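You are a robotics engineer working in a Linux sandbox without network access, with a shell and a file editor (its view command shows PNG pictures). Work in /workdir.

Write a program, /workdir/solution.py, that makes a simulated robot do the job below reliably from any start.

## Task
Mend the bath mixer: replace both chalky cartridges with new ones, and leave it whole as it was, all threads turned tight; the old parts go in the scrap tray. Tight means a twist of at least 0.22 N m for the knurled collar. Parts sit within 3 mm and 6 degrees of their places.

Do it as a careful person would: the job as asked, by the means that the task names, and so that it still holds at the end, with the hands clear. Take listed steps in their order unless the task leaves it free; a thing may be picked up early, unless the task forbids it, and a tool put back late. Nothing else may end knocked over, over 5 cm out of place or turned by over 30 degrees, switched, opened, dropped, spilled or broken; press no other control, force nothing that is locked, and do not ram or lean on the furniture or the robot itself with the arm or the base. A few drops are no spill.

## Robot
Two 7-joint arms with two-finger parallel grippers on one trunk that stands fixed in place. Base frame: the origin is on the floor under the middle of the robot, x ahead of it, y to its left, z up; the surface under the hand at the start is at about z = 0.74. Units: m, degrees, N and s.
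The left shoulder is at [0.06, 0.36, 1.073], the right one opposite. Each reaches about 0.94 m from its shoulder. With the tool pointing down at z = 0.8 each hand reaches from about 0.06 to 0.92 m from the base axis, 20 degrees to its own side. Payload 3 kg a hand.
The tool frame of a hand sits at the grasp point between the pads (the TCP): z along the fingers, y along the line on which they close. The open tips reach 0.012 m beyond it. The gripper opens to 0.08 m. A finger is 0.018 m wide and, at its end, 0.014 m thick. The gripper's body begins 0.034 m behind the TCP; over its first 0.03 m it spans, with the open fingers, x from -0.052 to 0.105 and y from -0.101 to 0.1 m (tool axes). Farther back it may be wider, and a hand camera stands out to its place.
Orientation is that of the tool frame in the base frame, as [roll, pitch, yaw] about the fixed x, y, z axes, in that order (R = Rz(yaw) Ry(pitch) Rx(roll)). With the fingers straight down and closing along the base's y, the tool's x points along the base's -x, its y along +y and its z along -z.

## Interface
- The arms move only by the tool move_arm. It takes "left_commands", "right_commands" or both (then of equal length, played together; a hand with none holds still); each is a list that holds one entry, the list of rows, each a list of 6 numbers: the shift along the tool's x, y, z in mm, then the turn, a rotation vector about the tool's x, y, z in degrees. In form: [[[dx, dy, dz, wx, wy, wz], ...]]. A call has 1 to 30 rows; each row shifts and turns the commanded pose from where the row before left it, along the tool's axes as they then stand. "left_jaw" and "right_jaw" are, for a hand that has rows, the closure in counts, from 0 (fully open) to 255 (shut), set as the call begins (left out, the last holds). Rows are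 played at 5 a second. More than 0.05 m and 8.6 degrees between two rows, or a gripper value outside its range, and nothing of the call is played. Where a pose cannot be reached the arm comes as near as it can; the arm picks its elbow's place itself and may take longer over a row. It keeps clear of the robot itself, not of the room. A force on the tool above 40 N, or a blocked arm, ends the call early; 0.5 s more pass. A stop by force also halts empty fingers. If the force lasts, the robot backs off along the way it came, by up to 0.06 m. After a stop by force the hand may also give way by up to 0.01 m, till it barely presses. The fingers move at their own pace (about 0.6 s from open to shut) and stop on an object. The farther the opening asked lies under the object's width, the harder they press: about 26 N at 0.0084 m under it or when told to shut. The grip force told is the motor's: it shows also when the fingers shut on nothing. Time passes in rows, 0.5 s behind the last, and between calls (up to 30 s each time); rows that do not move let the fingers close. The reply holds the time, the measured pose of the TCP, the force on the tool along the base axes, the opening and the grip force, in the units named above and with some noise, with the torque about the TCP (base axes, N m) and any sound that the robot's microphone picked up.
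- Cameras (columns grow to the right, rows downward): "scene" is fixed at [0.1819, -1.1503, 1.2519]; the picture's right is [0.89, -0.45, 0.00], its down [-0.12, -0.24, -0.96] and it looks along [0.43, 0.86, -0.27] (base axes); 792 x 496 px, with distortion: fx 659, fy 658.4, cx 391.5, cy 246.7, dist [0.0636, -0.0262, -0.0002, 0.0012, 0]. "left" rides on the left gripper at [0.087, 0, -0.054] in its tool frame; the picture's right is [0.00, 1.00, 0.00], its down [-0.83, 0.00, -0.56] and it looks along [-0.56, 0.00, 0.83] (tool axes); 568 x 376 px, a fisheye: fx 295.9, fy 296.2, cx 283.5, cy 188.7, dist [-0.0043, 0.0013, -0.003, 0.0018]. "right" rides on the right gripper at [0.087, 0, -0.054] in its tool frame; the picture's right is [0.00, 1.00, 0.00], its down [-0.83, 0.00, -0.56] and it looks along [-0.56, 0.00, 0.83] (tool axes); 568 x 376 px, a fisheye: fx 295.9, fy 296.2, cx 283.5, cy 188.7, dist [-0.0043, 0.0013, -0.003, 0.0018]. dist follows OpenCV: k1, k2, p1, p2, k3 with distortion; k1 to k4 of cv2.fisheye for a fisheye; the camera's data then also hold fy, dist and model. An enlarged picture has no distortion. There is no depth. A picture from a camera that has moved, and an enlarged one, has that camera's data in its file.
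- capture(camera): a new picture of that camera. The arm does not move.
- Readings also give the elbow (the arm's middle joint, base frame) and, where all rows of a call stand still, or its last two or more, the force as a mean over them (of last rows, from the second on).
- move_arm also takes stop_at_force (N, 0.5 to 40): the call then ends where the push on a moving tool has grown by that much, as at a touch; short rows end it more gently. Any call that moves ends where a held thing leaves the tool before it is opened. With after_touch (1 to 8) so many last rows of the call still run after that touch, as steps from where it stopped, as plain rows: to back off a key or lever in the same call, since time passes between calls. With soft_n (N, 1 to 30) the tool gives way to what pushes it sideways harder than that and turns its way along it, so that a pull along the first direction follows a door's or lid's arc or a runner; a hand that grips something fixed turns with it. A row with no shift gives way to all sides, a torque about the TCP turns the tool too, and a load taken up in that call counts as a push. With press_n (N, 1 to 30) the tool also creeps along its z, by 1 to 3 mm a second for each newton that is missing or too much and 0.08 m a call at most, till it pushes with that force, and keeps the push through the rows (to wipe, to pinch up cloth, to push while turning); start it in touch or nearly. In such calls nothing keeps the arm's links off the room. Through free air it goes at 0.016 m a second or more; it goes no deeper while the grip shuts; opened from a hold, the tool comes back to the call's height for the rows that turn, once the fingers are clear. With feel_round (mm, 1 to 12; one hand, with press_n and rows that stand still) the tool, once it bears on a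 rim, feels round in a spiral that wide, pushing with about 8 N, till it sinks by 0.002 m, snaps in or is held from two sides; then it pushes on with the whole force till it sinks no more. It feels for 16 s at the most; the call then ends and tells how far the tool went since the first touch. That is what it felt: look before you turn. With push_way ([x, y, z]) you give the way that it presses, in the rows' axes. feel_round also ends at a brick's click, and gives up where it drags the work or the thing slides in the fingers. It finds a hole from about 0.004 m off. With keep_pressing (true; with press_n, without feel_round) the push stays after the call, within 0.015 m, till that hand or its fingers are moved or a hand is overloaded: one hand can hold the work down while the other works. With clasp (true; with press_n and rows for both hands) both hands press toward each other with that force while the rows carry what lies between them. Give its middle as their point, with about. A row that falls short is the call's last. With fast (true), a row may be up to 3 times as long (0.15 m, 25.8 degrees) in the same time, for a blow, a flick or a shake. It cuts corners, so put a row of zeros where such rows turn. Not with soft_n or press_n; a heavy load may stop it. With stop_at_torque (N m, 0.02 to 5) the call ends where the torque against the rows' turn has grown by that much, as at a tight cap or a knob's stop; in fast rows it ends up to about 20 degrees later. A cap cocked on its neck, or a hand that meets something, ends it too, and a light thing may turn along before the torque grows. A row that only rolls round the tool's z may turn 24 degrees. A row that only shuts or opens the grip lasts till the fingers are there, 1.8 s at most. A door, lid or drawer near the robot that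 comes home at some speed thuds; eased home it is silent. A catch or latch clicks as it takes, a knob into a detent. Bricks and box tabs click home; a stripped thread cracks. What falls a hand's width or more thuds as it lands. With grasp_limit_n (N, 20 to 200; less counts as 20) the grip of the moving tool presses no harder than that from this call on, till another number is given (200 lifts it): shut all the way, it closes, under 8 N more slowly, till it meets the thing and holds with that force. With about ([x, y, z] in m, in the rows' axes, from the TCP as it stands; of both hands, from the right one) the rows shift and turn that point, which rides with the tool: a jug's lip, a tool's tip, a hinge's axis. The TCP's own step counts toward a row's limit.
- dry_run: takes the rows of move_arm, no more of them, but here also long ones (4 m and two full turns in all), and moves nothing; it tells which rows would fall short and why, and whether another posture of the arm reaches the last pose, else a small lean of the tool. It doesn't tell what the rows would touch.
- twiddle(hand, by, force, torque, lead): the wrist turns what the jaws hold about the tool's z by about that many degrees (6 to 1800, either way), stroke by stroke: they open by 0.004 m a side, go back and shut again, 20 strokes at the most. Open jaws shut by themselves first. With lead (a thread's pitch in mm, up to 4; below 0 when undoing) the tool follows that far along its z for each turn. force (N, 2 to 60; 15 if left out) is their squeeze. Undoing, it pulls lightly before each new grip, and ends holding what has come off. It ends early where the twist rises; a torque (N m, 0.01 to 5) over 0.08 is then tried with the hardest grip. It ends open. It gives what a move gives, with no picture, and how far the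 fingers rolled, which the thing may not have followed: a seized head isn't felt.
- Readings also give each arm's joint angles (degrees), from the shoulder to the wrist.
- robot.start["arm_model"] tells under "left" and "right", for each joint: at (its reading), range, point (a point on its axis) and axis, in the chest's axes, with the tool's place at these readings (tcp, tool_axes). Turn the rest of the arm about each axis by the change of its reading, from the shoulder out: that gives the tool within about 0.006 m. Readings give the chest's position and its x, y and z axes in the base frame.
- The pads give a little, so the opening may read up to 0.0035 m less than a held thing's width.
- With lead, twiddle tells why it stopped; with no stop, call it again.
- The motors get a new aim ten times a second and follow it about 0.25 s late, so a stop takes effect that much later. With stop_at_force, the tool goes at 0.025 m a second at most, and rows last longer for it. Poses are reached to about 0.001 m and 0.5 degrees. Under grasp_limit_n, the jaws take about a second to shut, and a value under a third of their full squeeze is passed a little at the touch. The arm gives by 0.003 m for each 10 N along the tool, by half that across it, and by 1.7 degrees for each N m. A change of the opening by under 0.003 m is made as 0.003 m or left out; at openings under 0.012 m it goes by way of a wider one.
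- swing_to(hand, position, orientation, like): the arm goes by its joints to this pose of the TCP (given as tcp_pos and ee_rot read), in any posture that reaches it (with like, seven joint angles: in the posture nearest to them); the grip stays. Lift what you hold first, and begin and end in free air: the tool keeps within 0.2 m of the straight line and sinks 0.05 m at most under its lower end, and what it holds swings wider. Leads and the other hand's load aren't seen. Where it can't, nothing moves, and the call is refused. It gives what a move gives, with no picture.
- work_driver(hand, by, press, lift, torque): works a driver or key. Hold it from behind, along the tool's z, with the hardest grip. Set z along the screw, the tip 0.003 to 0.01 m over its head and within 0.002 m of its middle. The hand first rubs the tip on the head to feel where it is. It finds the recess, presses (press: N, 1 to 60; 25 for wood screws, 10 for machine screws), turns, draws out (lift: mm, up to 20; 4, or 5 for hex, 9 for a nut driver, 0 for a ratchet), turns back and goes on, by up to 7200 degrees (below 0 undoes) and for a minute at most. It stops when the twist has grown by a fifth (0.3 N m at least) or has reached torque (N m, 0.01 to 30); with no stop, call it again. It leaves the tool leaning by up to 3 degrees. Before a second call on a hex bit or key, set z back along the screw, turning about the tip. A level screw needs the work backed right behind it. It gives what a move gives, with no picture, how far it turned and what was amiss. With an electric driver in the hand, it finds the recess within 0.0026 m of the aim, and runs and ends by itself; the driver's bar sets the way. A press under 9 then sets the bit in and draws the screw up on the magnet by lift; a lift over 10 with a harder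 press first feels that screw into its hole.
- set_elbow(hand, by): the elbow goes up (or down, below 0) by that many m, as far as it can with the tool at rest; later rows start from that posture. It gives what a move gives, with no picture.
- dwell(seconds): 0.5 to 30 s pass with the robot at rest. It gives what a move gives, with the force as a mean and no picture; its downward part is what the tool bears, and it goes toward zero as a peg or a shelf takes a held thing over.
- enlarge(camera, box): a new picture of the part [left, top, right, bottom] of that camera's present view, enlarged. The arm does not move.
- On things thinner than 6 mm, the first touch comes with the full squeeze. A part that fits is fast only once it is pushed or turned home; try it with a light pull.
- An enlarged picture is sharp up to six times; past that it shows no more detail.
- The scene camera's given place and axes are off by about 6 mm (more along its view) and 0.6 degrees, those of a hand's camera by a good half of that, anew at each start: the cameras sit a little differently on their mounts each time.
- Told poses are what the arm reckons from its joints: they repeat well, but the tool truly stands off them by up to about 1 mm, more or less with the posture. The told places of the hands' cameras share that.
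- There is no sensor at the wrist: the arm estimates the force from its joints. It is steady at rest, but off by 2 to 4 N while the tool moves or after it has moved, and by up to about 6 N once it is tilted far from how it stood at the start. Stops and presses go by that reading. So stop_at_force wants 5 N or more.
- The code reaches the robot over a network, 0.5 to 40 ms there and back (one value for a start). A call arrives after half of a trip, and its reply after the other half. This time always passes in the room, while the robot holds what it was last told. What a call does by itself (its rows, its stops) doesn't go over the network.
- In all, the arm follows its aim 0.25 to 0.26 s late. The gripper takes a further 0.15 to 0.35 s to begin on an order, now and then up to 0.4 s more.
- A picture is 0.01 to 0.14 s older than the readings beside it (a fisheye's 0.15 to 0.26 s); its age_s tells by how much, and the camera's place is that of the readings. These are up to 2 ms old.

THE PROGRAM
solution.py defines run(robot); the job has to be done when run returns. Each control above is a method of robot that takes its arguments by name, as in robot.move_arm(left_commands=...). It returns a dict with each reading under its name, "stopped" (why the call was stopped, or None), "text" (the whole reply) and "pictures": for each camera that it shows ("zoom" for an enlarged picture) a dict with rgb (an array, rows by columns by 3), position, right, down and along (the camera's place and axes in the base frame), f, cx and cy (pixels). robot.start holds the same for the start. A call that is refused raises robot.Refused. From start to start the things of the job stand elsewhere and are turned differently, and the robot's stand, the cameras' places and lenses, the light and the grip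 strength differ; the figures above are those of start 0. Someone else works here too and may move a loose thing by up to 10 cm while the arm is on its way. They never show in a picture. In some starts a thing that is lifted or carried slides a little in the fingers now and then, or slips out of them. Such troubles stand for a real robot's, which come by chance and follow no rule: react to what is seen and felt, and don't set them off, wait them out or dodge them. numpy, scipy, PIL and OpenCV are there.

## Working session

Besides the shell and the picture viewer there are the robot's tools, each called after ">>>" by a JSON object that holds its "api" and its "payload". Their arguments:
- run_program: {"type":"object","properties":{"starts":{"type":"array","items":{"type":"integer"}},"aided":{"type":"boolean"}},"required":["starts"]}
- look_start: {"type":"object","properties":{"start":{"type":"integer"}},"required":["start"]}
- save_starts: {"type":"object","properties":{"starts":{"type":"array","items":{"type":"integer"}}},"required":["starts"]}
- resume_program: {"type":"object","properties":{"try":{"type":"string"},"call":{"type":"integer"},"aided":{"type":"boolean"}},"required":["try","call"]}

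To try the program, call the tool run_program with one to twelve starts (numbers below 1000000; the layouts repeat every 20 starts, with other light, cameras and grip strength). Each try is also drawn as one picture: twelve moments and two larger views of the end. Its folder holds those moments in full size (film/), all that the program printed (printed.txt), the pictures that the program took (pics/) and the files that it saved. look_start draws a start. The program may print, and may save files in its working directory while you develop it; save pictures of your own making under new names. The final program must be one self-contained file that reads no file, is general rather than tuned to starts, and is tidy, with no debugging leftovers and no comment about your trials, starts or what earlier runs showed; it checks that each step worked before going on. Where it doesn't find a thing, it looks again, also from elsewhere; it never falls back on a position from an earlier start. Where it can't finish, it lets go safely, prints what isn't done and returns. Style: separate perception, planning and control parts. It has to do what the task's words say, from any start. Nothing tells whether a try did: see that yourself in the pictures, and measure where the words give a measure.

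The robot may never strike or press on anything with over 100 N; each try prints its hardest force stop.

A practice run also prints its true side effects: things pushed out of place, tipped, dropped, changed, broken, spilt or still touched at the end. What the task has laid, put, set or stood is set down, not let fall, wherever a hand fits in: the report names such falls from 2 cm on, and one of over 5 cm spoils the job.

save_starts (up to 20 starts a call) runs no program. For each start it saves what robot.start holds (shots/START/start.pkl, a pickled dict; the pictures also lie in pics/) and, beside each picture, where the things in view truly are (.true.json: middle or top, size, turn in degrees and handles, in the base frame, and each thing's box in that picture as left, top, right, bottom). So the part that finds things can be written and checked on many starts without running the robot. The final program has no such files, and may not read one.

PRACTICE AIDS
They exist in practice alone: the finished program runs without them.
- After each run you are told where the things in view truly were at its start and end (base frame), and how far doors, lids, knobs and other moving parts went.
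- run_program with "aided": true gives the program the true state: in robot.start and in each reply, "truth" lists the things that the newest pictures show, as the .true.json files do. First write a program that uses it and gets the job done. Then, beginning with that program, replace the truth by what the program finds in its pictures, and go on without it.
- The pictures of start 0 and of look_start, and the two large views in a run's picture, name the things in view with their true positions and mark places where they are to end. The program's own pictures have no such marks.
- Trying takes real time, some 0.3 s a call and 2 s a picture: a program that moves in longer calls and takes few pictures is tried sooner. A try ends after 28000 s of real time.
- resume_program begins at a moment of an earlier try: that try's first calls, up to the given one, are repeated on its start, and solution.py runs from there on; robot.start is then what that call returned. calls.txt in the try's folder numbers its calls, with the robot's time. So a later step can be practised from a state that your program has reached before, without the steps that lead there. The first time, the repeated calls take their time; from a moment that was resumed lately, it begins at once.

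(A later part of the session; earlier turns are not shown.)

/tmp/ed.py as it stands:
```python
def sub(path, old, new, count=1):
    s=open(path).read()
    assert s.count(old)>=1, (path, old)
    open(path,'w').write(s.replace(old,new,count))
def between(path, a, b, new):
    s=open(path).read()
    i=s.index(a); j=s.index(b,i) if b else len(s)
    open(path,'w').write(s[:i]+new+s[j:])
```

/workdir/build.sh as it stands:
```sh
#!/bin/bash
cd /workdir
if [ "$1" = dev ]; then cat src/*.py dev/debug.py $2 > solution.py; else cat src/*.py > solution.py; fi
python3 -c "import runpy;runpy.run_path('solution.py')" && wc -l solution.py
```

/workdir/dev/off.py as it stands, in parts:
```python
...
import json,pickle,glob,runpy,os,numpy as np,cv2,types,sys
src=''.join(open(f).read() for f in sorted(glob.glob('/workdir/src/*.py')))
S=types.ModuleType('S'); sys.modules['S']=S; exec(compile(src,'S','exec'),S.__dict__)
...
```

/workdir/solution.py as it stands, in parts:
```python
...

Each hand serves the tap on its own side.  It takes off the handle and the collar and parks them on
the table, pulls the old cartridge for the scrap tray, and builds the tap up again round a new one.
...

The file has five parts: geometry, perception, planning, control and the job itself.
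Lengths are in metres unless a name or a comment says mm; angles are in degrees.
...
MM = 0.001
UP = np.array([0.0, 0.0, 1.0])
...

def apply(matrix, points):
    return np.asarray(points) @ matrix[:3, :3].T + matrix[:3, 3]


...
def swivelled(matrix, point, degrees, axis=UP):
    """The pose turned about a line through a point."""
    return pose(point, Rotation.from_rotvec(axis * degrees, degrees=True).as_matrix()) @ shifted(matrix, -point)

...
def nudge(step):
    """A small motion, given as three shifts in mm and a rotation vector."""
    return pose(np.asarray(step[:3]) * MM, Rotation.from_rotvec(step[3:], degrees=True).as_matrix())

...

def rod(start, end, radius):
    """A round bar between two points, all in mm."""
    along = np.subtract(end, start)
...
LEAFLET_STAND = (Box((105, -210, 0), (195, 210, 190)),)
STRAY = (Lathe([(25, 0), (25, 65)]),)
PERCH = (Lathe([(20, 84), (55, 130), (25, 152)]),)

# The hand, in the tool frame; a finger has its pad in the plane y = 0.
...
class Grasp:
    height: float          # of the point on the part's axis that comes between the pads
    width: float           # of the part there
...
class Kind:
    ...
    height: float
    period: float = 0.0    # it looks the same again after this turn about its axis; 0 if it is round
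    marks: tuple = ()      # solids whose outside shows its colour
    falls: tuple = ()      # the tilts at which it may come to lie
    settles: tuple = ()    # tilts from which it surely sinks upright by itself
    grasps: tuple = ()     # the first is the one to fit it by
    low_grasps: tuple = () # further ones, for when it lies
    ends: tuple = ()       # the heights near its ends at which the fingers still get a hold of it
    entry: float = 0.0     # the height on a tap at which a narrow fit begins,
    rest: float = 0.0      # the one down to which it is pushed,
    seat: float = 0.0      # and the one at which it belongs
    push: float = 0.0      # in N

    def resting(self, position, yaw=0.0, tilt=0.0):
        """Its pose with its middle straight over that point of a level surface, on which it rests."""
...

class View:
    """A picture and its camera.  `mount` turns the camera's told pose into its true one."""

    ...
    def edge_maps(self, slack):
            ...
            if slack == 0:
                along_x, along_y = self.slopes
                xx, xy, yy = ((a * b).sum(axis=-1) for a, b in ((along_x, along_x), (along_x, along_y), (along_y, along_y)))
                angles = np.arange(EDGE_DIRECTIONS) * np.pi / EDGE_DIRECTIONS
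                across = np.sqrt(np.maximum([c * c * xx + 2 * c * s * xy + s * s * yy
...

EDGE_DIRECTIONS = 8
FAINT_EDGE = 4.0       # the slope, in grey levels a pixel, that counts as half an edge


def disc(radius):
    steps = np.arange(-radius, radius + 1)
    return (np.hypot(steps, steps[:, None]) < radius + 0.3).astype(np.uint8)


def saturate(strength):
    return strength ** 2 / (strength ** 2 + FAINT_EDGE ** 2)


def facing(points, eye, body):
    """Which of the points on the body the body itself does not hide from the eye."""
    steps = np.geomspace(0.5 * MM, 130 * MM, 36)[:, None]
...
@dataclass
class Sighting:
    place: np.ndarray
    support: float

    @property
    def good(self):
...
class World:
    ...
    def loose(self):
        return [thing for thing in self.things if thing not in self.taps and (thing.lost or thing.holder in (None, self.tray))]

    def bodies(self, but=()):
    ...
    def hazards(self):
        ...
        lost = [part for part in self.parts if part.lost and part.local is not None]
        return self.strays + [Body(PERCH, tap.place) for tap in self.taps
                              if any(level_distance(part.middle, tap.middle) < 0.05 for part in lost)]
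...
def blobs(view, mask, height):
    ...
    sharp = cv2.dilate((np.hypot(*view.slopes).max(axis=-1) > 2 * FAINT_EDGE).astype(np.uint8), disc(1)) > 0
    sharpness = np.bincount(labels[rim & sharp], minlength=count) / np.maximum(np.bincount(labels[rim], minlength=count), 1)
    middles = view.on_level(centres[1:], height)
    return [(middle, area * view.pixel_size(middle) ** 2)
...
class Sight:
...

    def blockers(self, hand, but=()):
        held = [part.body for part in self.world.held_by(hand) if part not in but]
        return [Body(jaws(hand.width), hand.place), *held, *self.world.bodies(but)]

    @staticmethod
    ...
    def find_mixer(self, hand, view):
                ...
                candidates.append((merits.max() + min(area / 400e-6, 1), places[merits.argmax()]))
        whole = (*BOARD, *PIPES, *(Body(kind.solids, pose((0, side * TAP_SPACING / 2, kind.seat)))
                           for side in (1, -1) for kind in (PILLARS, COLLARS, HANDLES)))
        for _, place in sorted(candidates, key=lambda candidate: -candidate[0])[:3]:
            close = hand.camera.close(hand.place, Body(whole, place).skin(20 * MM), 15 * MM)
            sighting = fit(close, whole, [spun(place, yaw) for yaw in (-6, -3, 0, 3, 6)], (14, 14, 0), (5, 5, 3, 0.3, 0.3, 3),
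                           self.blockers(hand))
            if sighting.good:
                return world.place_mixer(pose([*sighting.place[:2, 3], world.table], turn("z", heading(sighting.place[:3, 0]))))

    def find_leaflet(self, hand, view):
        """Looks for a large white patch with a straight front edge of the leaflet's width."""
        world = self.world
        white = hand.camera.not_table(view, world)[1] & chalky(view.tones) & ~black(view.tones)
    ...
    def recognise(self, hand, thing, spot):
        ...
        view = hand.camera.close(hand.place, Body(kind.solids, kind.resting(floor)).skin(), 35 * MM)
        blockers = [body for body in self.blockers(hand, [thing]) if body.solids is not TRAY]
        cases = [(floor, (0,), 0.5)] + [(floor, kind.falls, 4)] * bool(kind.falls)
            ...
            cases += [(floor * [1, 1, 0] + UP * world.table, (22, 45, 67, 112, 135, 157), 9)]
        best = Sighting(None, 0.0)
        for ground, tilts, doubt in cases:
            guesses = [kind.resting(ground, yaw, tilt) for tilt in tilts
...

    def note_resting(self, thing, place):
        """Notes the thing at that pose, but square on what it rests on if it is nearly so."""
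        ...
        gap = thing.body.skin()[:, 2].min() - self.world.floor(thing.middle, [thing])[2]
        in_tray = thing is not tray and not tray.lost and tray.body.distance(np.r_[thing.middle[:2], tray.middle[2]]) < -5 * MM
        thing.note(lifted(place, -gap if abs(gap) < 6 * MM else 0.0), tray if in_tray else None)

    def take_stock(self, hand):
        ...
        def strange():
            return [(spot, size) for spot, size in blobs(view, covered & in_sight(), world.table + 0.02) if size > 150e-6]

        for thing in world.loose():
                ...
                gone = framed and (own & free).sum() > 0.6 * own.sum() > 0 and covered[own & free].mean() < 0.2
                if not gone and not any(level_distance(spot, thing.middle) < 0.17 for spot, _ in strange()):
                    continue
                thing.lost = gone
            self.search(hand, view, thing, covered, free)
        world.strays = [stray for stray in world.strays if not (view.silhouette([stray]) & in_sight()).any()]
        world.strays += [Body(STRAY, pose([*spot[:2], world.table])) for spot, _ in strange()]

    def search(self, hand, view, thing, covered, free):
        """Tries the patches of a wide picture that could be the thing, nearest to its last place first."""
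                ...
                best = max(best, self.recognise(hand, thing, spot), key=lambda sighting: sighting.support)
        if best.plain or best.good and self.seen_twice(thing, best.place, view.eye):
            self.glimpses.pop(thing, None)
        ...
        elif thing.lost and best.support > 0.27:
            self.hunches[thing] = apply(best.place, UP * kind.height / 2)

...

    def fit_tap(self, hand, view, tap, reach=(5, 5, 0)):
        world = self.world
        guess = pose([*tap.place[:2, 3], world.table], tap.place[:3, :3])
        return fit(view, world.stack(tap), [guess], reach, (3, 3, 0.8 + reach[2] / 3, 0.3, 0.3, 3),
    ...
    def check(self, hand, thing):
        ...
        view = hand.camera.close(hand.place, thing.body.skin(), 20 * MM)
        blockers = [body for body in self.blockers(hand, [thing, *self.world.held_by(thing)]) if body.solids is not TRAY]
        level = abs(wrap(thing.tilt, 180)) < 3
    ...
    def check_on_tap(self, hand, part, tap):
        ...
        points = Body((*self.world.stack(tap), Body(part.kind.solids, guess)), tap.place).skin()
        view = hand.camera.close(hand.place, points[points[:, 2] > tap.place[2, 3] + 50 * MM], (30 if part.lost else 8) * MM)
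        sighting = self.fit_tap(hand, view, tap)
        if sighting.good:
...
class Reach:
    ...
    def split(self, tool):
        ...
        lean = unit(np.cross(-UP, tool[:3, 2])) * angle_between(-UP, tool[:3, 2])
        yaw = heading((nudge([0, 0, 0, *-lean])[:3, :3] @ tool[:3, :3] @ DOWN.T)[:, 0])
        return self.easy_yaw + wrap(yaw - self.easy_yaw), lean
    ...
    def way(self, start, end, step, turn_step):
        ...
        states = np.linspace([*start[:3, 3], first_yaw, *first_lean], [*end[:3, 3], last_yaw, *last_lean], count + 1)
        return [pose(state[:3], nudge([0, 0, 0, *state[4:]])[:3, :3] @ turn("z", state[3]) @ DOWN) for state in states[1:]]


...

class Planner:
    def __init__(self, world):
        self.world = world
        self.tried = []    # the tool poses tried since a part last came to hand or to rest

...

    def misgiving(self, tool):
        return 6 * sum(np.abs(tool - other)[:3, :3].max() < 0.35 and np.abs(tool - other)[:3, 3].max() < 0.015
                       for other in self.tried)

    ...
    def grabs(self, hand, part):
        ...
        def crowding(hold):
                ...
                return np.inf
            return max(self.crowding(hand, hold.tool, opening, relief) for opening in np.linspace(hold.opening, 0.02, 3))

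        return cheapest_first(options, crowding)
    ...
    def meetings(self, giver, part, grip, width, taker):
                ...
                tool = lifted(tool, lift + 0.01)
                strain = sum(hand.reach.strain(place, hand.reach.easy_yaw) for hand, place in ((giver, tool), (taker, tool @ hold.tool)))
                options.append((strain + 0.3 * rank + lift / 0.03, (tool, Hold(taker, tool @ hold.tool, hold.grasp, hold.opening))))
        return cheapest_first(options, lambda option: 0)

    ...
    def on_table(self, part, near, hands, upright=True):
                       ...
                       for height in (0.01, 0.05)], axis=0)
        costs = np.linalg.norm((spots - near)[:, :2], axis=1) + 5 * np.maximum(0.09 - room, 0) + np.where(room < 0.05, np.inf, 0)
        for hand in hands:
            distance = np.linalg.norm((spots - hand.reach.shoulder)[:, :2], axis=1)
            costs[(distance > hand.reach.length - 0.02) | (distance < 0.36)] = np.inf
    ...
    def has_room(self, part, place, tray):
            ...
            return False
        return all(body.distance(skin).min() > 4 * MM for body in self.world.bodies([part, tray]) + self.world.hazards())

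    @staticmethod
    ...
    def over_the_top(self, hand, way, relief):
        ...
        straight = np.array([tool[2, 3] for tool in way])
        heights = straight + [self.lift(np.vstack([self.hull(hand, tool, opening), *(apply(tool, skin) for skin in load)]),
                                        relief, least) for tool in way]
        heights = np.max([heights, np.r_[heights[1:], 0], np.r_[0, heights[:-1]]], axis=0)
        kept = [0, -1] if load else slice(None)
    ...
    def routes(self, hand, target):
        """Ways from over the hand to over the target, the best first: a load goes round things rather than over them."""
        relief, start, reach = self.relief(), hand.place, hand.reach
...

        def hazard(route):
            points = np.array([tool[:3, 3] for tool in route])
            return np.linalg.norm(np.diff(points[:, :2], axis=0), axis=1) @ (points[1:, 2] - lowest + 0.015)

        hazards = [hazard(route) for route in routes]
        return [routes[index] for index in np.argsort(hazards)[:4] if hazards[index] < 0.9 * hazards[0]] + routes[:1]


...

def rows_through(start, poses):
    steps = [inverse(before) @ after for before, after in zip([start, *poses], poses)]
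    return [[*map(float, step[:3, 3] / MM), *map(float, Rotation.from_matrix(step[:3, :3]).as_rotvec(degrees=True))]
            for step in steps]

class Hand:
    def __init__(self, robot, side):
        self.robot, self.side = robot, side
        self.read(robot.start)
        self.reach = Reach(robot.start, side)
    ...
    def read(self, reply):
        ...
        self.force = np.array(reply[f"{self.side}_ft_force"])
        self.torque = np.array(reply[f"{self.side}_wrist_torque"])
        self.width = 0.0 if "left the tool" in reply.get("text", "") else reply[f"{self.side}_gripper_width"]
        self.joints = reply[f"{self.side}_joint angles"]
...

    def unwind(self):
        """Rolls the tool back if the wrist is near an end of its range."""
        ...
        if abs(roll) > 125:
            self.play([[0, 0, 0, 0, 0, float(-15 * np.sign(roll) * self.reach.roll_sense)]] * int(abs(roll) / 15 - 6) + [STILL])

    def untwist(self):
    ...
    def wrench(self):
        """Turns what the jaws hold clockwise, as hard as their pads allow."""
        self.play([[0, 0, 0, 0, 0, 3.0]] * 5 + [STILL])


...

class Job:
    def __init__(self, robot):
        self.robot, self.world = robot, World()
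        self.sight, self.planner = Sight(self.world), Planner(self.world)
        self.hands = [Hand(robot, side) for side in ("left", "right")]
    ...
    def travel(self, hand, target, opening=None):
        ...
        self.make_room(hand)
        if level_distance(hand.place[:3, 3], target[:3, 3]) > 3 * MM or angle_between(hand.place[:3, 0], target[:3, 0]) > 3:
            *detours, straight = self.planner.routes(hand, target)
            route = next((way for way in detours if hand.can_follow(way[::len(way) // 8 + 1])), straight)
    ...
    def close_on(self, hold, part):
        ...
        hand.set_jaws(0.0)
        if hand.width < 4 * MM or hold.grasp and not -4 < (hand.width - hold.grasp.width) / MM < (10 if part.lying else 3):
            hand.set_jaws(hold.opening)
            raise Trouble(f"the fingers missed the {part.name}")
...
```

```bash
cd /workdir && cat > /tmp/tidy.py <<'E'
import sys; sys.path.insert(0,'/tmp')
from ed import sub, between
H,G,S,V,W,P,C,J=['/workdir/src/'+n+'.py' for n in ('00_head','10_geometry','15_shapes','20_view','30_world','40_planning','50_control','60_job')]

between(H,'Each hand serves','The file has five','''The robot takes off the handles and the collars and parks them on the table, pulls the old cartridges
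for the scrap tray, and builds the taps up again in the leaflet's order: cartridges, collars, handles.

Things are found by fitting their shapes to the edges in the hand cameras' pictures, and each part is
looked at before it is taken, in the fingers, and after it is let go.  A part that has slipped or has
been moved is sought again; one that has fallen over is stood up, if need be with the other hand's help.

''')
sub(S,'\ndef rod(','def rod(')
sub(S,'''    height: float          # of the point on the part's axis that comes between the pads''','''    """Where the fingers take a part."""
    height: float          # of the point on the part's axis that comes between the pads''')
between(S,'    period: float = 0.0','    def resting','''    period: float = 0.0     # it looks the same again after this turn about its axis; 0 if it is round
    marks: tuple = ()       # solids whose outside shows its colour
    falls: tuple = ()       # the tilts at which it may come to lie
    settles: tuple = ()     # tilts from which it surely sinks upright by itself
    grasps: tuple = ()      # the first is the one to fit it by
    low_grasps: tuple = ()  # further ones, for when it lies
    ends: tuple = ()        # the heights near its ends at which the fingers still get a hold of it
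    entry: float = 0.0      # the height on a tap at which a narrow fit begins,
    rest: float = 0.0       # the one down to which it is pushed,
    seat: float = 0.0       # and the one at which it belongs
    push: float = 0.0       # in N

''')
sub(S,'''STRAY = (Lathe([(25, 0), (25, 65)]),)
PERCH = (Lathe([(20, 84), (55, 130), (25, 152)]),)
''','''
# Room for what is not made out: a thing on the table, and a part that hangs askew on a tap.
STRAY = (Lathe([(25, 0), (25, 65)]),)
PERCH = (Lathe([(20, 84), (55, 130), (25, 152)]),)
''')

# ---- view
sub(V,'''EDGE_DIRECTIONS = 8
FAINT_EDGE = 4.0       # the slope, in grey levels a pixel, that counts as half an edge


def disc(radius):
    steps = np.arange(-radius, radius + 1)
    return (np.hypot(steps, steps[:, None]) < radius + 0.3).astype(np.uint8)


def saturate(strength):
    return strength ** 2 / (strength ** 2 + FAINT_EDGE ** 2)


''','')
sub(V,'''class View:
''','''EDGE_DIRECTIONS = 8
FAINT_EDGE = 4.0       # the slope, in grey levels a pixel, that counts as half an edge


def disc(radius):
    steps = np.arange(-radius, radius + 1)
    return (np.hypot(steps, steps[:, None]) < radius + 0.3).astype(np.uint8)


def saturate(strength):
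    return strength ** 2 / (strength ** 2 + FAINT_EDGE ** 2)


class View:
''')
sub(V,'''                along_x, along_y = self.slopes
                xx, xy, yy = ((a * b).sum(axis=-1) for a, b in ((along_x, along_x), (along_x, along_y), (along_y, along_y)))
''','''                xx, xy, yy = ((a * b).sum(axis=-1) for a, b in itertools.combinations_with_replacement(self.slopes, 2))
''')
sub(V,'''class Sighting:
    place: np.ndarray
    support: float
''','''class Sighting:
    """A pose, and the share of the outline that a picture bears out there."""
    place: np.ndarray = None
    support: float = 0.0
''')

# ---- world
s=open(W).read().replace('Sighting(None, 0.0)','Sighting()'); open(W,'w').write(s)
sub(W,'''        return [thing for thing in self.things if thing not in self.taps and (thing.lost or thing.holder in (None, self.tray))]
''','''        """The things that stand free, or may do so."""
        return [thing for thing in self.things
                if thing not in self.taps and (thing.lost or thing.holder in (None, self.tray))]
''')
sub(W,'''    sharpness = np.bincount(labels[rim & sharp], minlength=count) / np.maximum(np.bincount(labels[rim], minlength=count), 1)
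''','''    sharp_rims, rims = (np.bincount(labels[pixels], minlength=count) for pixels in (rim & sharp, rim))
    sharpness = sharp_rims / np.maximum(rims, 1)
''')
sub(W,'''    def blockers(self, hand, but=()):
        held = [part.body for part in self.world.held_by(hand) if part not in but]
        return [Body(jaws(hand.width), hand.place), *held, *self.world.bodies(but)]
''','''    def blockers(self, hand, but=(), clear=()):
        """What may hide something from the hand's camera, leaving out some things and some solids."""
        held = [part.body for part in self.world.held_by(hand) if part not in but]
        bodies = [Body(jaws(hand.width), hand.place), *held, *self.world.bodies(but)]
        return [body for body in bodies if body.solids not in clear]
''')
between(W,'        whole = (*BOARD, *PIPES,','    def find_leaflet','''        whole = (*BOARD, *PIPES, *(Body(kind.solids, pose((0, side * TAP_SPACING / 2, kind.seat)))
                                   for side in (1, -1) for kind in (PILLARS, COLLARS, HANDLES)))
        for _, place in sorted(candidates, key=lambda candidate: -candidate[0])[:3]:
            close = hand.camera.close(hand.place, Body(whole, place).skin(20 * MM), 15 * MM)
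            guesses = [spun(place, yaw) for yaw in (-6, -3, 0, 3, 6)]
            sighting = fit(close, whole, guesses, (14, 14, 0), (5, 5, 3, 0.3, 0.3, 3), self.blockers(hand))
            if sighting.good:
                yaw = heading(sighting.place[:3, 0])
                world.place_mixer(pose([*sighting.place[:2, 3], world.table], turn("z", yaw)))
                return

''')
sub(W,'''blockers = [body for body in self.blockers(hand, [thing]) if body.solids is not TRAY]''','''blockers = self.blockers(hand, [thing], clear=[TRAY])''')
sub(W,'''blockers = [body for body in self.blockers(hand, [thing, *self.world.held_by(thing)]) if body.solids is not TRAY]''','''blockers = self.blockers(hand, [thing, *self.world.held_by(thing)], clear=[TRAY])''')
between(W,'        for ground, tilts, doubt in cases:','    def note_resting','''        for ground, tilts, tilt_doubt in cases:
            guesses = [kind.resting(ground, yaw, tilt) for tilt in tilts
                       for yaw in (range(0, 360, 12) if tilt % 180 else np.arange(0, kind.period or 1, 7.5))]
            doubt = 4, 4, max(1.5, tilt_doubt / 2), tilt_doubt, tilt_doubt, 5
            sighting = fit(view, kind.solids, guesses, (22, 22, 0), doubt, blockers)
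            skin = Body(kind.solids, sighting.place).skin()
            overlap = sum(body.contains(skin, 2 * MM).mean() for body in blockers)
            if sighting.support > best.support and overlap < 0.1:
                best = sighting if self.has_its_colour(view, thing, sighting.place, blockers) else best
            if best.plain:
                break
        return best

''')
sub(W,'''        in_tray = thing is not tray and not tray.lost and tray.body.distance(np.r_[thing.middle[:2], tray.middle[2]]) < -5 * MM
''','''        in_tray = (thing is not tray and not tray.lost
                   and tray.body.distance(np.r_[thing.middle[:2], tray.middle[2]]) < -5 * MM)
''')
sub(W,'''            return [(spot, size) for spot, size in blobs(view, covered & in_sight(), world.table + 0.02) if size > 150e-6]
''','''            return [spot for spot, size in blobs(view, covered & in_sight(), world.table + 0.02) if size > 150e-6]
''')
sub(W,'for spot, _ in strange()):','for spot in strange()):')
sub(W,'for spot, _ in strange()]','for spot in strange()]')
between(W,'    def search(self','        if best.plain or best.good and self.seen_twice','''    def likely_spots(self, hand, view, thing, covered, free):
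        """Where a wide picture has patches of the thing's size and colour, nearest to its last place first."""
        world, kind = self.world, thing.kind
        masks = [(covered & free, 0.0)]
        if thing.lost and thing in world.parts:
            bare = covered & ~view.silhouette(self.blockers(hand, clear=[BOARD, TRAY, BLOCK]), 3)
            masks += [(bare & view.silhouette([body], 5) & ~tint(view.tones), height)
                      for body, height, tint in world.surfaces()]
        size = np.prod(np.sort(np.ptp(Body(kind.solids, np.eye(4)).skin(), axis=0))[1:])
        tinted = True if kind is HANDLES else thing.tint(view.tones)
        spots = [spot for mask, height in masks
                 for spot, extent in blobs(view, mask & tinted, world.table + height + kind.height / 3)
                 if 0.05 * size < extent < 2.5 * size]
        return spots if thing.local is None else sorted(spots, key=lambda spot: level_distance(spot, thing.middle))

    def search(self, hand, thing, spots, eye):
        """Looks closer at the first few of these spots for the thing."""
        best, tried, most = Sighting(), [], 4 if thing.lost else 2
        for spot in spots:
            if not best.plain and len(tried) < most and all(level_distance(spot, other) > 0.015 for other in tried):
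                tried.append(spot)
                best = max(best, self.recognise(hand, thing, spot), key=lambda sighting: sighting.support)
''')
sub(W,'self.seen_twice(thing, best.place, view.eye)','self.seen_twice(thing, best.place, eye)')
sub(W,'self.hunches[thing] = apply(best.place, UP * kind.height / 2)','self.hunches[thing] = apply(best.place, UP * thing.kind.height / 2)')
sub(W,'self.search(hand, view, thing, covered, free)','self.search(hand, thing, self.likely_spots(hand, view, thing, covered, free), view.eye)')
sub(W,'''    def fit_tap(self, hand, view, tap, reach=(5, 5, 0)):
''','''    def fit_tap(self, hand, view, tap, reach=(5, 5, 0)):
        """Finds the tap, with all that is on it, in an enlarged picture."""
''')
sub(W,'''        view = hand.camera.close(hand.place, points[points[:, 2] > tap.place[2, 3] + 50 * MM], (30 if part.lost else 8) * MM)
''','''        upper = points[points[:, 2] > tap.place[2, 3] + 50 * MM]
        view = hand.camera.close(hand.place, upper, (30 if part.lost else 8) * MM)
''')
sub(W,'''        return self.strays + [Body(PERCH''','''        return self.strays + [Body(PERCH''')

# ---- planning
sub(P,'''        return [pose(state[:3], nudge([0, 0, 0, *state[4:]])[:3, :3] @ turn("z", state[3]) @ DOWN) for state in states[1:]]
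''','''        return [pose(state[:3], turn_by(state[4:]) @ turn("z", state[3]) @ DOWN) for state in states[1:]]
''')
sub(P,'nudge([0, 0, 0, *-lean])[:3, :3]','turn_by(-lean)')
sub(G,'''def apply(matrix''','''def turn_by(rotation_vector):
    return Rotation.from_rotvec(rotation_vector, degrees=True).as_matrix()


def apply(matrix''')
sub(G,'Rotation.from_rotvec(axis * degrees, degrees=True).as_matrix()','turn_by(axis * degrees)')
sub(G,'Rotation.from_rotvec(step[3:], degrees=True).as_matrix()','turn_by(step[3:])')
sub(P,'''            return max(self.crowding(hand, hold.tool, opening, relief) for opening in np.linspace(hold.opening, 0.02, 3))
''','''            return max(self.crowding(hand, hold.tool, width, relief) for width in np.linspace(hold.opening, 0.02, 3))
''')
between(P,'                strain = sum(hand.reach.strain(place, hand.reach.easy_yaw)','        return cheapest_first(options, lambda option: 0)','''                held = Hold(taker, tool @ hold.tool, hold.grasp, hold.opening)
                strain = sum(hand.reach.strain(place, hand.reach.easy_yaw)
                             for hand, place in ((giver, tool), (taker, held.tool)))
                options.append((strain + 0.3 * rank + lift / 0.03, (tool, held)))
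''')
sub(P,'''        costs = np.linalg.norm((spots - near)[:, :2], axis=1) + 5 * np.maximum(0.09 - room, 0) + np.where(room < 0.05, np.inf, 0)
''','''        costs = np.linalg.norm((spots - near)[:, :2], axis=1) + 5 * np.maximum(0.09 - room, 0)
        costs[room < 0.05] = np.inf
''')
sub(P,'''        return all(body.distance(skin).min() > 4 * MM for body in self.world.bodies([part, tray]) + self.world.hazards())
''','''        others = self.world.bodies([part, tray]) + self.world.hazards()
        return all(body.distance(skin).min() > 4 * MM for body in others)
''')
sub(P,'''        heights = straight + [self.lift(np.vstack([self.hull(hand, tool, opening), *(apply(tool, skin) for skin in load)]),
                                        relief, least) for tool in way]
''','''        hulls = (np.vstack([self.hull(hand, tool, opening), *(apply(tool, skin) for skin in load)]) for tool in way)
        heights = straight + [self.lift(hull, relief, least) for hull in hulls]
''')
sub(P,'"""Ways from over the hand to over the target, the best first: a load goes round things rather than over them."""','"""Ways from over the hand to over the target, the best first; a load rather goes round things than over."""')
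sub(P,'''        def hazard(route):
''','''        def exposure(route):
''')
sub(P,'''        hazards = [hazard(route) for route in routes]
        return [routes[index] for index in np.argsort(hazards)[:4] if hazards[index] < 0.9 * hazards[0]] + routes[:1]
''','''        costs = [exposure(route) for route in routes]
        return [routes[index] for index in np.argsort(costs)[:4] if costs[index] < 0.9 * costs[0]] + routes[:1]
''')
sub(P,'''class Planner:
    def __init__''','''class Planner:
    """Works out poses and ways for the hands from what is known of the world.  It moves nothing."""

    def __init__''')
sub(P,'''    def misgiving(self, tool):
''','''    def misgiving(self, tool):
        """A surcharge for a pose that has just been tried in vain."""
''')

# ---- control
sub(C,'''        self.torque = np.array(reply[f"{self.side}_wrist_torque"])
''','')
sub(C,'''            self.play([[0, 0, 0, 0, 0, float(-15 * np.sign(roll) * self.reach.roll_sense)]] * int(abs(roll) / 15 - 6) + [STILL])
''','''            self.roll(-15 * np.sign(roll) * self.reach.roll_sense, int(abs(roll) / 15 - 6))
''')
sub(C,'''        self.play([[0, 0, 0, 0, 0, 3.0]] * 5 + [STILL])
''','''        self.roll(3, 5)
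''')
sub(C,'''    def unwind(self):''','''    def roll(self, degrees, times):
        self.play([[0, 0, 0, 0, 0, float(degrees)]] * times + [STILL])

    def unwind(self):''')
sub(C,'''class Hand:
    def __init__''','''class Hand:
    """One arm with its gripper and its camera, and their latest readings."""

    def __init__''')
sub(C,'''def rows_through(start, poses):
''','''def rows_through(start, poses):
    """The rows of move_arm that lead through these poses."""
''')

# ---- job
sub(J,'''        if level_distance(hand.place[:3, 3], target[:3, 3]) > 3 * MM or angle_between(hand.place[:3, 0], target[:3, 0]) > 3:
''','''        turned = angle_between(hand.place[:3, 0], target[:3, 0]) > 3
        if turned or level_distance(hand.place[:3, 3], target[:3, 3]) > 3 * MM:
''')
sub(J,'''        if hand.width < 4 * MM or hold.grasp and not -4 < (hand.width - hold.grasp.width) / MM < (10 if part.lying else 3):
''','''        excess = hand.width - hold.grasp.width if hold.grasp else 0.0
        if hand.width < 4 * MM or not -4 * MM < excess < (10 if part.lying else 3) * MM:
''')
sub(J,'''class Job:
    def __init__''','''class Job:
    """The steps of the job, and the skills that they are made of."""

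    def __init__''')
E
python3 /tmp/tidy.py && ./build.sh && for f in src/*.py; do awk -v f=$f 'length>120 {print f":"NR": "length}' $f; done; diff <(cat src_bak_030/*.py) solution.py | head -400
```

```text
2183 solution.py
3,5c3,8
< Each hand serves the tap on its own side.  It takes off the handle and the collar and parks them on
< the table, pulls the old cartridge for the scrap tray, and builds the tap up again round a new one.
< What one hand cannot reach, the other passes to it by way of the table.
---
> The robot takes off the handles and the collars and parks them on the table, pulls the old cartridges
> for the scrap tray, and builds the taps up again in the leaflet's order: cartridges, collars, handles.
> 
> Things are found by fitting their shapes to the edges in the hand cameras' pictures, and each part is
> looked at before it is taken, in the fingers, and after it is let go.  A part that has slipped or has
> been moved is sought again; one that has fallen over is stood up, if need be with the other hand's help.
42a46,49
> def turn_by(rotation_vector):
>     return Rotation.from_rotvec(rotation_vector, degrees=True).as_matrix()
> 
> 
66c73
<     return pose(point, Rotation.from_rotvec(axis * degrees, degrees=True).as_matrix()) @ shifted(matrix, -point)
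---
>     return pose(point, turn_by(axis * degrees)) @ shifted(matrix, -point)
81c88
<     return pose(np.asarray(step[:3]) * MM, Rotation.from_rotvec(step[3:], degrees=True).as_matrix())
---
>     return pose(np.asarray(step[:3]) * MM, turn_by(step[3:]))
239d245
< 
277a284,285
> 
> # Room for what is not made out: a thing on the table, and a part that hangs askew on a tap.
295a304
>     """Where the fingers take a part."""
306,316c315,325
<     period: float = 0.0    # it looks the same again after this turn about its axis; 0 if it is round
<     marks: tuple = ()      # solids whose outside shows its colour
<     falls: tuple = ()      # the tilts at which it may come to lie
<     settles: tuple = ()    # tilts from which it surely sinks upright by itself
<     grasps: tuple = ()     # the first is the one to fit it by
<     low_grasps: tuple = () # further ones, for when it lies
<     ends: tuple = ()       # the heights near its ends at which the fingers still get a hold of it
<     entry: float = 0.0     # the height on a tap at which a narrow fit begins,
<     rest: float = 0.0      # the one down to which it is pushed,
<     seat: float = 0.0      # and the one at which it belongs
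<     push: float = 0.0      # in N
---
>     period: float = 0.0     # it looks the same again after this turn about its axis; 0 if it is round
>     marks: tuple = ()       # solids whose outside shows its colour
>     falls: tuple = ()       # the tilts at which it may come to lie
>     settles: tuple = ()     # tilts from which it surely sinks upright by itself
>     grasps: tuple = ()      # the first is the one to fit it by
>     low_grasps: tuple = ()  # further ones, for when it lies
>     ends: tuple = ()        # the heights near its ends at which the fingers still get a hold of it
>     entry: float = 0.0      # the height on a tap at which a narrow fit begins,
>     rest: float = 0.0       # the one down to which it is pushed,
>     seat: float = 0.0       # and the one at which it belongs
>     push: float = 0.0       # in N
343a353,365
> EDGE_DIRECTIONS = 8
> FAINT_EDGE = 4.0       # the slope, in grey levels a pixel, that counts as half an edge
> 
> 
> def disc(radius):
>     steps = np.arange(-radius, radius + 1)
>     return (np.hypot(steps, steps[:, None]) < radius + 0.3).astype(np.uint8)
> 
> 
> def saturate(strength):
>     return strength ** 2 / (strength ** 2 + FAINT_EDGE ** 2)
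> 
> 
440,441c462
<                 along_x, along_y = self.slopes
<                 xx, xy, yy = ((a * b).sum(axis=-1) for a, b in ((along_x, along_x), (along_x, along_y), (along_y, along_y)))
---
>                 xx, xy, yy = ((a * b).sum(axis=-1) for a, b in itertools.combinations_with_replacement(self.slopes, 2))
453,465d473
< EDGE_DIRECTIONS = 8
< FAINT_EDGE = 4.0       # the slope, in grey levels a pixel, that counts as half an edge
< 
< 
< def disc(radius):
<     steps = np.arange(-radius, radius + 1)
<     return (np.hypot(steps, steps[:, None]) < radius + 0.3).astype(np.uint8)
< 
< 
< def saturate(strength):
<     return strength ** 2 / (strength ** 2 + FAINT_EDGE ** 2)
< 
< 
532,533c540,542
<     place: np.ndarray
<     support: float
---
>     """A pose, and the share of the outline that a picture bears out there."""
>     place: np.ndarray = None
>     support: float = 0.0
743c752,754
<         return [thing for thing in self.things if thing not in self.taps and (thing.lost or thing.holder in (None, self.tray))]
---
>         """The things that stand free, or may do so."""
>         return [thing for thing in self.things
>                 if thing not in self.taps and (thing.lost or thing.holder in (None, self.tray))]
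829c840,841
<     sharpness = np.bincount(labels[rim & sharp], minlength=count) / np.maximum(np.bincount(labels[rim], minlength=count), 1)
---
>     sharp_rims, rims = (np.bincount(labels[pixels], minlength=count) for pixels in (rim & sharp, rim))
>     sharpness = sharp_rims / np.maximum(rims, 1)
843c855,856
<     def blockers(self, hand, but=()):
---
>     def blockers(self, hand, but=(), clear=()):
>         """What may hide something from the hand's camera, leaving out some things and some solids."""
845c858,859
<         return [Body(jaws(hand.width), hand.place), *held, *self.world.bodies(but)]
---
>         bodies = [Body(jaws(hand.width), hand.place), *held, *self.world.bodies(but)]
>         return [body for body in bodies if body.solids not in clear]
868c882
<                            for side in (1, -1) for kind in (PILLARS, COLLARS, HANDLES)))
---
>                                    for side in (1, -1) for kind in (PILLARS, COLLARS, HANDLES)))
871,872c885,886
<             sighting = fit(close, whole, [spun(place, yaw) for yaw in (-6, -3, 0, 3, 6)], (14, 14, 0), (5, 5, 3, 0.3, 0.3, 3),
<                            self.blockers(hand))
---
>             guesses = [spun(place, yaw) for yaw in (-6, -3, 0, 3, 6)]
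>             sighting = fit(close, whole, guesses, (14, 14, 0), (5, 5, 3, 0.3, 0.3, 3), self.blockers(hand))
874c888,890
<                 return world.place_mixer(pose([*sighting.place[:2, 3], world.table], turn("z", heading(sighting.place[:3, 0]))))
---
>                 yaw = heading(sighting.place[:3, 0])
>                 world.place_mixer(pose([*sighting.place[:2, 3], world.table], turn("z", yaw)))
>                 return
902c918
<         blockers = [body for body in self.blockers(hand, [thing]) if body.solids is not TRAY]
---
>         blockers = self.blockers(hand, [thing], clear=[TRAY])
907,908c923,924
<         best = Sighting(None, 0.0)
<         for ground, tilts, doubt in cases:
---
>         best = Sighting()
>         for ground, tilts, tilt_doubt in cases:
911c927,928
<             sighting = fit(view, kind.solids, guesses, (22, 22, 0), (4, 4, max(1.5, doubt / 2), doubt, doubt, 5), blockers)
---
>             doubt = 4, 4, max(1.5, tilt_doubt / 2), tilt_doubt, tilt_doubt, 5
>             sighting = fit(view, kind.solids, guesses, (22, 22, 0), doubt, blockers)
913,915c930,932
<             has_room = sum(body.contains(skin, 2 * MM).mean() for body in blockers) < 0.1
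<             if sighting.support > best.support and has_room and self.has_its_colour(view, thing, sighting.place, blockers):
<                 best = sighting
---
>             overlap = sum(body.contains(skin, 2 * MM).mean() for body in blockers)
>             if sighting.support > best.support and overlap < 0.1:
>                 best = sighting if self.has_its_colour(view, thing, sighting.place, blockers) else best
927c944,945
<         in_tray = thing is not tray and not tray.lost and tray.body.distance(np.r_[thing.middle[:2], tray.middle[2]]) < -5 * MM
---
>         in_tray = (thing is not tray and not tray.lost
>                    and tray.body.distance(np.r_[thing.middle[:2], tray.middle[2]]) < -5 * MM)
945c963
<             return [(spot, size) for spot, size in blobs(view, covered & in_sight(), world.table + 0.02) if size > 150e-6]
---
>             return [spot for spot, size in blobs(view, covered & in_sight(), world.table + 0.02) if size > 150e-6]
953c971
<                 if not gone and not any(level_distance(spot, thing.middle) < 0.17 for spot, _ in strange()):
---
>                 if not gone and not any(level_distance(spot, thing.middle) < 0.17 for spot in strange()):
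956c974
<             self.search(hand, view, thing, covered, free)
---
>             self.search(hand, thing, self.likely_spots(hand, view, thing, covered, free), view.eye)
958c976
<         world.strays += [Body(STRAY, pose([*spot[:2], world.table])) for spot, _ in strange()]
---
>         world.strays += [Body(STRAY, pose([*spot[:2], world.table])) for spot in strange()]
960,961c978,979
<     def search(self, hand, view, thing, covered, free):
<         """Tries the patches of a wide picture that could be the thing, nearest to its last place first."""
---
>     def likely_spots(self, hand, view, thing, covered, free):
>         """Where a wide picture has patches of the thing's size and colour, nearest to its last place first."""
965,967c983,984
<             upon = [body for body in self.blockers(hand) if not any(body.solids is flat for flat in (BOARD, TRAY, BLOCK))]
<             clear = covered & ~view.silhouette(upon, 3)
<             masks += [(clear & view.silhouette([body], 5) & ~tint(view.tones), height)
---
>             bare = covered & ~view.silhouette(self.blockers(hand, clear=[BOARD, TRAY, BLOCK]), 3)
>             masks += [(bare & view.silhouette([body], 5) & ~tint(view.tones), height)
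971c988,989
<         spots = [spot for mask, height in masks for spot, extent in blobs(view, mask & tinted, world.table + height + kind.height / 3)
---
>         spots = [spot for mask, height in masks
>                  for spot, extent in blobs(view, mask & tinted, world.table + height + kind.height / 3)
973,975c991,995
<         if thing.local is not None:
<             spots.sort(key=lambda spot: level_distance(spot, thing.middle))
<         best, tried = Sighting(None, 0.0), []
---
>         return spots if thing.local is None else sorted(spots, key=lambda spot: level_distance(spot, thing.middle))
> 
>     def search(self, hand, thing, spots, eye):
>         """Looks closer at the first few of these spots for the thing."""
>         best, tried, most = Sighting(), [], 4 if thing.lost else 2
977c997
<             if not best.plain and len(tried) < (4 if thing.lost else 2) and all(level_distance(spot, other) > 0.015 for other in tried):
---
>             if not best.plain and len(tried) < most and all(level_distance(spot, other) > 0.015 for other in tried):
980c1000
<         if best.plain or best.good and self.seen_twice(thing, best.place, view.eye):
---
>         if best.plain or best.good and self.seen_twice(thing, best.place, eye):
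984c1004
<             self.hunches[thing] = apply(best.place, UP * kind.height / 2)
---
>             self.hunches[thing] = apply(best.place, UP * thing.kind.height / 2)
994a1015
>         """Finds the tap, with all that is on it, in an enlarged picture."""
1008c1029
<         blockers = [body for body in self.blockers(hand, [thing, *self.world.held_by(thing)]) if body.solids is not TRAY]
---
>         blockers = self.blockers(hand, [thing, *self.world.held_by(thing)], clear=[TRAY])
1023c1044,1045
<         view = hand.camera.close(hand.place, points[points[:, 2] > tap.place[2, 3] + 50 * MM], (30 if part.lost else 8) * MM)
---
>         upper = points[points[:, 2] > tap.place[2, 3] + 50 * MM]
>         view = hand.camera.close(hand.place, upper, (30 if part.lost else 8) * MM)
1051c1073
<         sighting = Sighting(None, 0.0)
---
>         sighting = Sighting()
1122c1144
<         yaw = heading((nudge([0, 0, 0, *-lean])[:3, :3] @ tool[:3, :3] @ DOWN.T)[:, 0])
---
>         yaw = heading((turn_by(-lean) @ tool[:3, :3] @ DOWN.T)[:, 0])
1139c1161
<         return [pose(state[:3], nudge([0, 0, 0, *state[4:]])[:3, :3] @ turn("z", state[3]) @ DOWN) for state in states[1:]]
---
>         return [pose(state[:3], turn_by(state[4:]) @ turn("z", state[3]) @ DOWN) for state in states[1:]]
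1187a1210,1211
>     """Works out poses and ways for the hands from what is known of the world.  It moves nothing."""
> 
1229a1254
>         """A surcharge for a pose that has just been tried in vain."""
1282c1307
<             return max(self.crowding(hand, hold.tool, opening, relief) for opening in np.linspace(hold.opening, 0.02, 3))
---
>             return max(self.crowding(hand, hold.tool, width, relief) for width in np.linspace(hold.opening, 0.02, 3))
1376,1377c1401,1404
<                 strain = sum(hand.reach.strain(place, hand.reach.easy_yaw) for hand, place in ((giver, tool), (taker, tool @ hold.tool)))
<                 options.append((strain + 0.3 * rank + lift / 0.03, (tool, Hold(taker, tool @ hold.tool, hold.grasp, hold.opening))))
---
>                 held = Hold(taker, tool @ hold.tool, hold.grasp, hold.opening)
>                 strain = sum(hand.reach.strain(place, hand.reach.easy_yaw)
>                              for hand, place in ((giver, tool), (taker, held.tool)))
>                 options.append((strain + 0.3 * rank + lift / 0.03, (tool, held)))
1393c1420,1421
<         costs = np.linalg.norm((spots - near)[:, :2], axis=1) + 5 * np.maximum(0.09 - room, 0) + np.where(room < 0.05, np.inf, 0)
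---
>         costs = np.linalg.norm((spots - near)[:, :2], axis=1) + 5 * np.maximum(0.09 - room, 0)
>         costs[room < 0.05] = np.inf
1418c1446,1447
<         return all(body.distance(skin).min() > 4 * MM for body in self.world.bodies([part, tray]) + self.world.hazards())
---
>         others = self.world.bodies([part, tray]) + self.world.hazards()
>         return all(body.distance(skin).min() > 4 * MM for body in others)
1434,1435c1463,1464
<         heights = straight + [self.lift(np.vstack([self.hull(hand, tool, opening), *(apply(tool, skin) for skin in load)]),
<                                         relief, least) for tool in way]
---
>         hulls = (np.vstack([self.hull(hand, tool, opening), *(apply(tool, skin) for skin in load)]) for tool in way)
>         heights = straight + [self.lift(hull, relief, least) for hull in hulls]
1443c1472
<         """Ways from over the hand to over the target, the best first: a load goes round things rather than over them."""
---
>         """Ways from over the hand to over the target, the best first; a load rather goes round things than over."""
1455c1484
<         def hazard(route):
---
>         def exposure(route):
1459,1460c1488,1489
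<         hazards = [hazard(route) for route in routes]
<         return [routes[index] for index in np.argsort(hazards)[:4] if hazards[index] < 0.9 * hazards[0]] + routes[:1]
---
>         costs = [exposure(route) for route in routes]
>         return [routes[index] for index in np.argsort(costs)[:4] if costs[index] < 0.9 * costs[0]] + routes[:1]
1472a1502
>     """The rows of move_arm that lead through these poses."""
1478a1509,1510
>     """One arm with its gripper and its camera, and their latest readings."""
> 
1488d1519
<         self.torque = np.array(reply[f"{self.side}_wrist_torque"])
1575a1607,1609
>     def roll(self, degrees, times):
>         self.play([[0, 0, 0, 0, 0, float(degrees)]] * times + [STILL])
> 
1580c1614
<             self.play([[0, 0, 0, 0, 0, float(-15 * np.sign(roll) * self.reach.roll_sense)]] * int(abs(roll) / 15 - 6) + [STILL])
---
>             self.roll(-15 * np.sign(roll) * self.reach.roll_sense, int(abs(roll) / 15 - 6))
1591c1625
<         self.play([[0, 0, 0, 0, 0, 3.0]] * 5 + [STILL])
---
>         self.roll(3, 5)
1614a1649,1650
>     """The steps of the job, and the skills that they are made of."""
> 
1644c1680,1681
<         if level_distance(hand.place[:3, 3], target[:3, 3]) > 3 * MM or angle_between(hand.place[:3, 0], target[:3, 0]) > 3:
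---
>         turned = angle_between(hand.place[:3, 0], target[:3, 0]) > 3
>         if turned or level_distance(hand.place[:3, 3], target[:3, 3]) > 3 * MM:
1810c1847,1848
<         if hand.width < 4 * MM or hold.grasp and not -4 < (hand.width - hold.grasp.width) / MM < (10 if part.lying else 3):
---
>         excess = hand.width - hold.grasp.width if hold.grasp else 0.0
>         if hand.width < 4 * MM or not -4 * MM < excess < (10 if part.lying else 3) * MM:
```

```bash
cd /workdir && ./build.sh dev && cat > dev/sum.sh <<'E'
#!/bin/bash
# usage: sum.sh NNN
for d in /workdir/runs/$1_*; do echo "== $d"; grep "PRINT\|hand_over\|lay_down\|\] drag\|STOP" $d/log.txt | grep -v twiddle | cut -c1-${2:-200}; done
E
chmod +x dev/sum.sh; rm -rf runs/016* runs/017* runs/018* runs/019* runs/020*
```

```text
2254 solution.py
```

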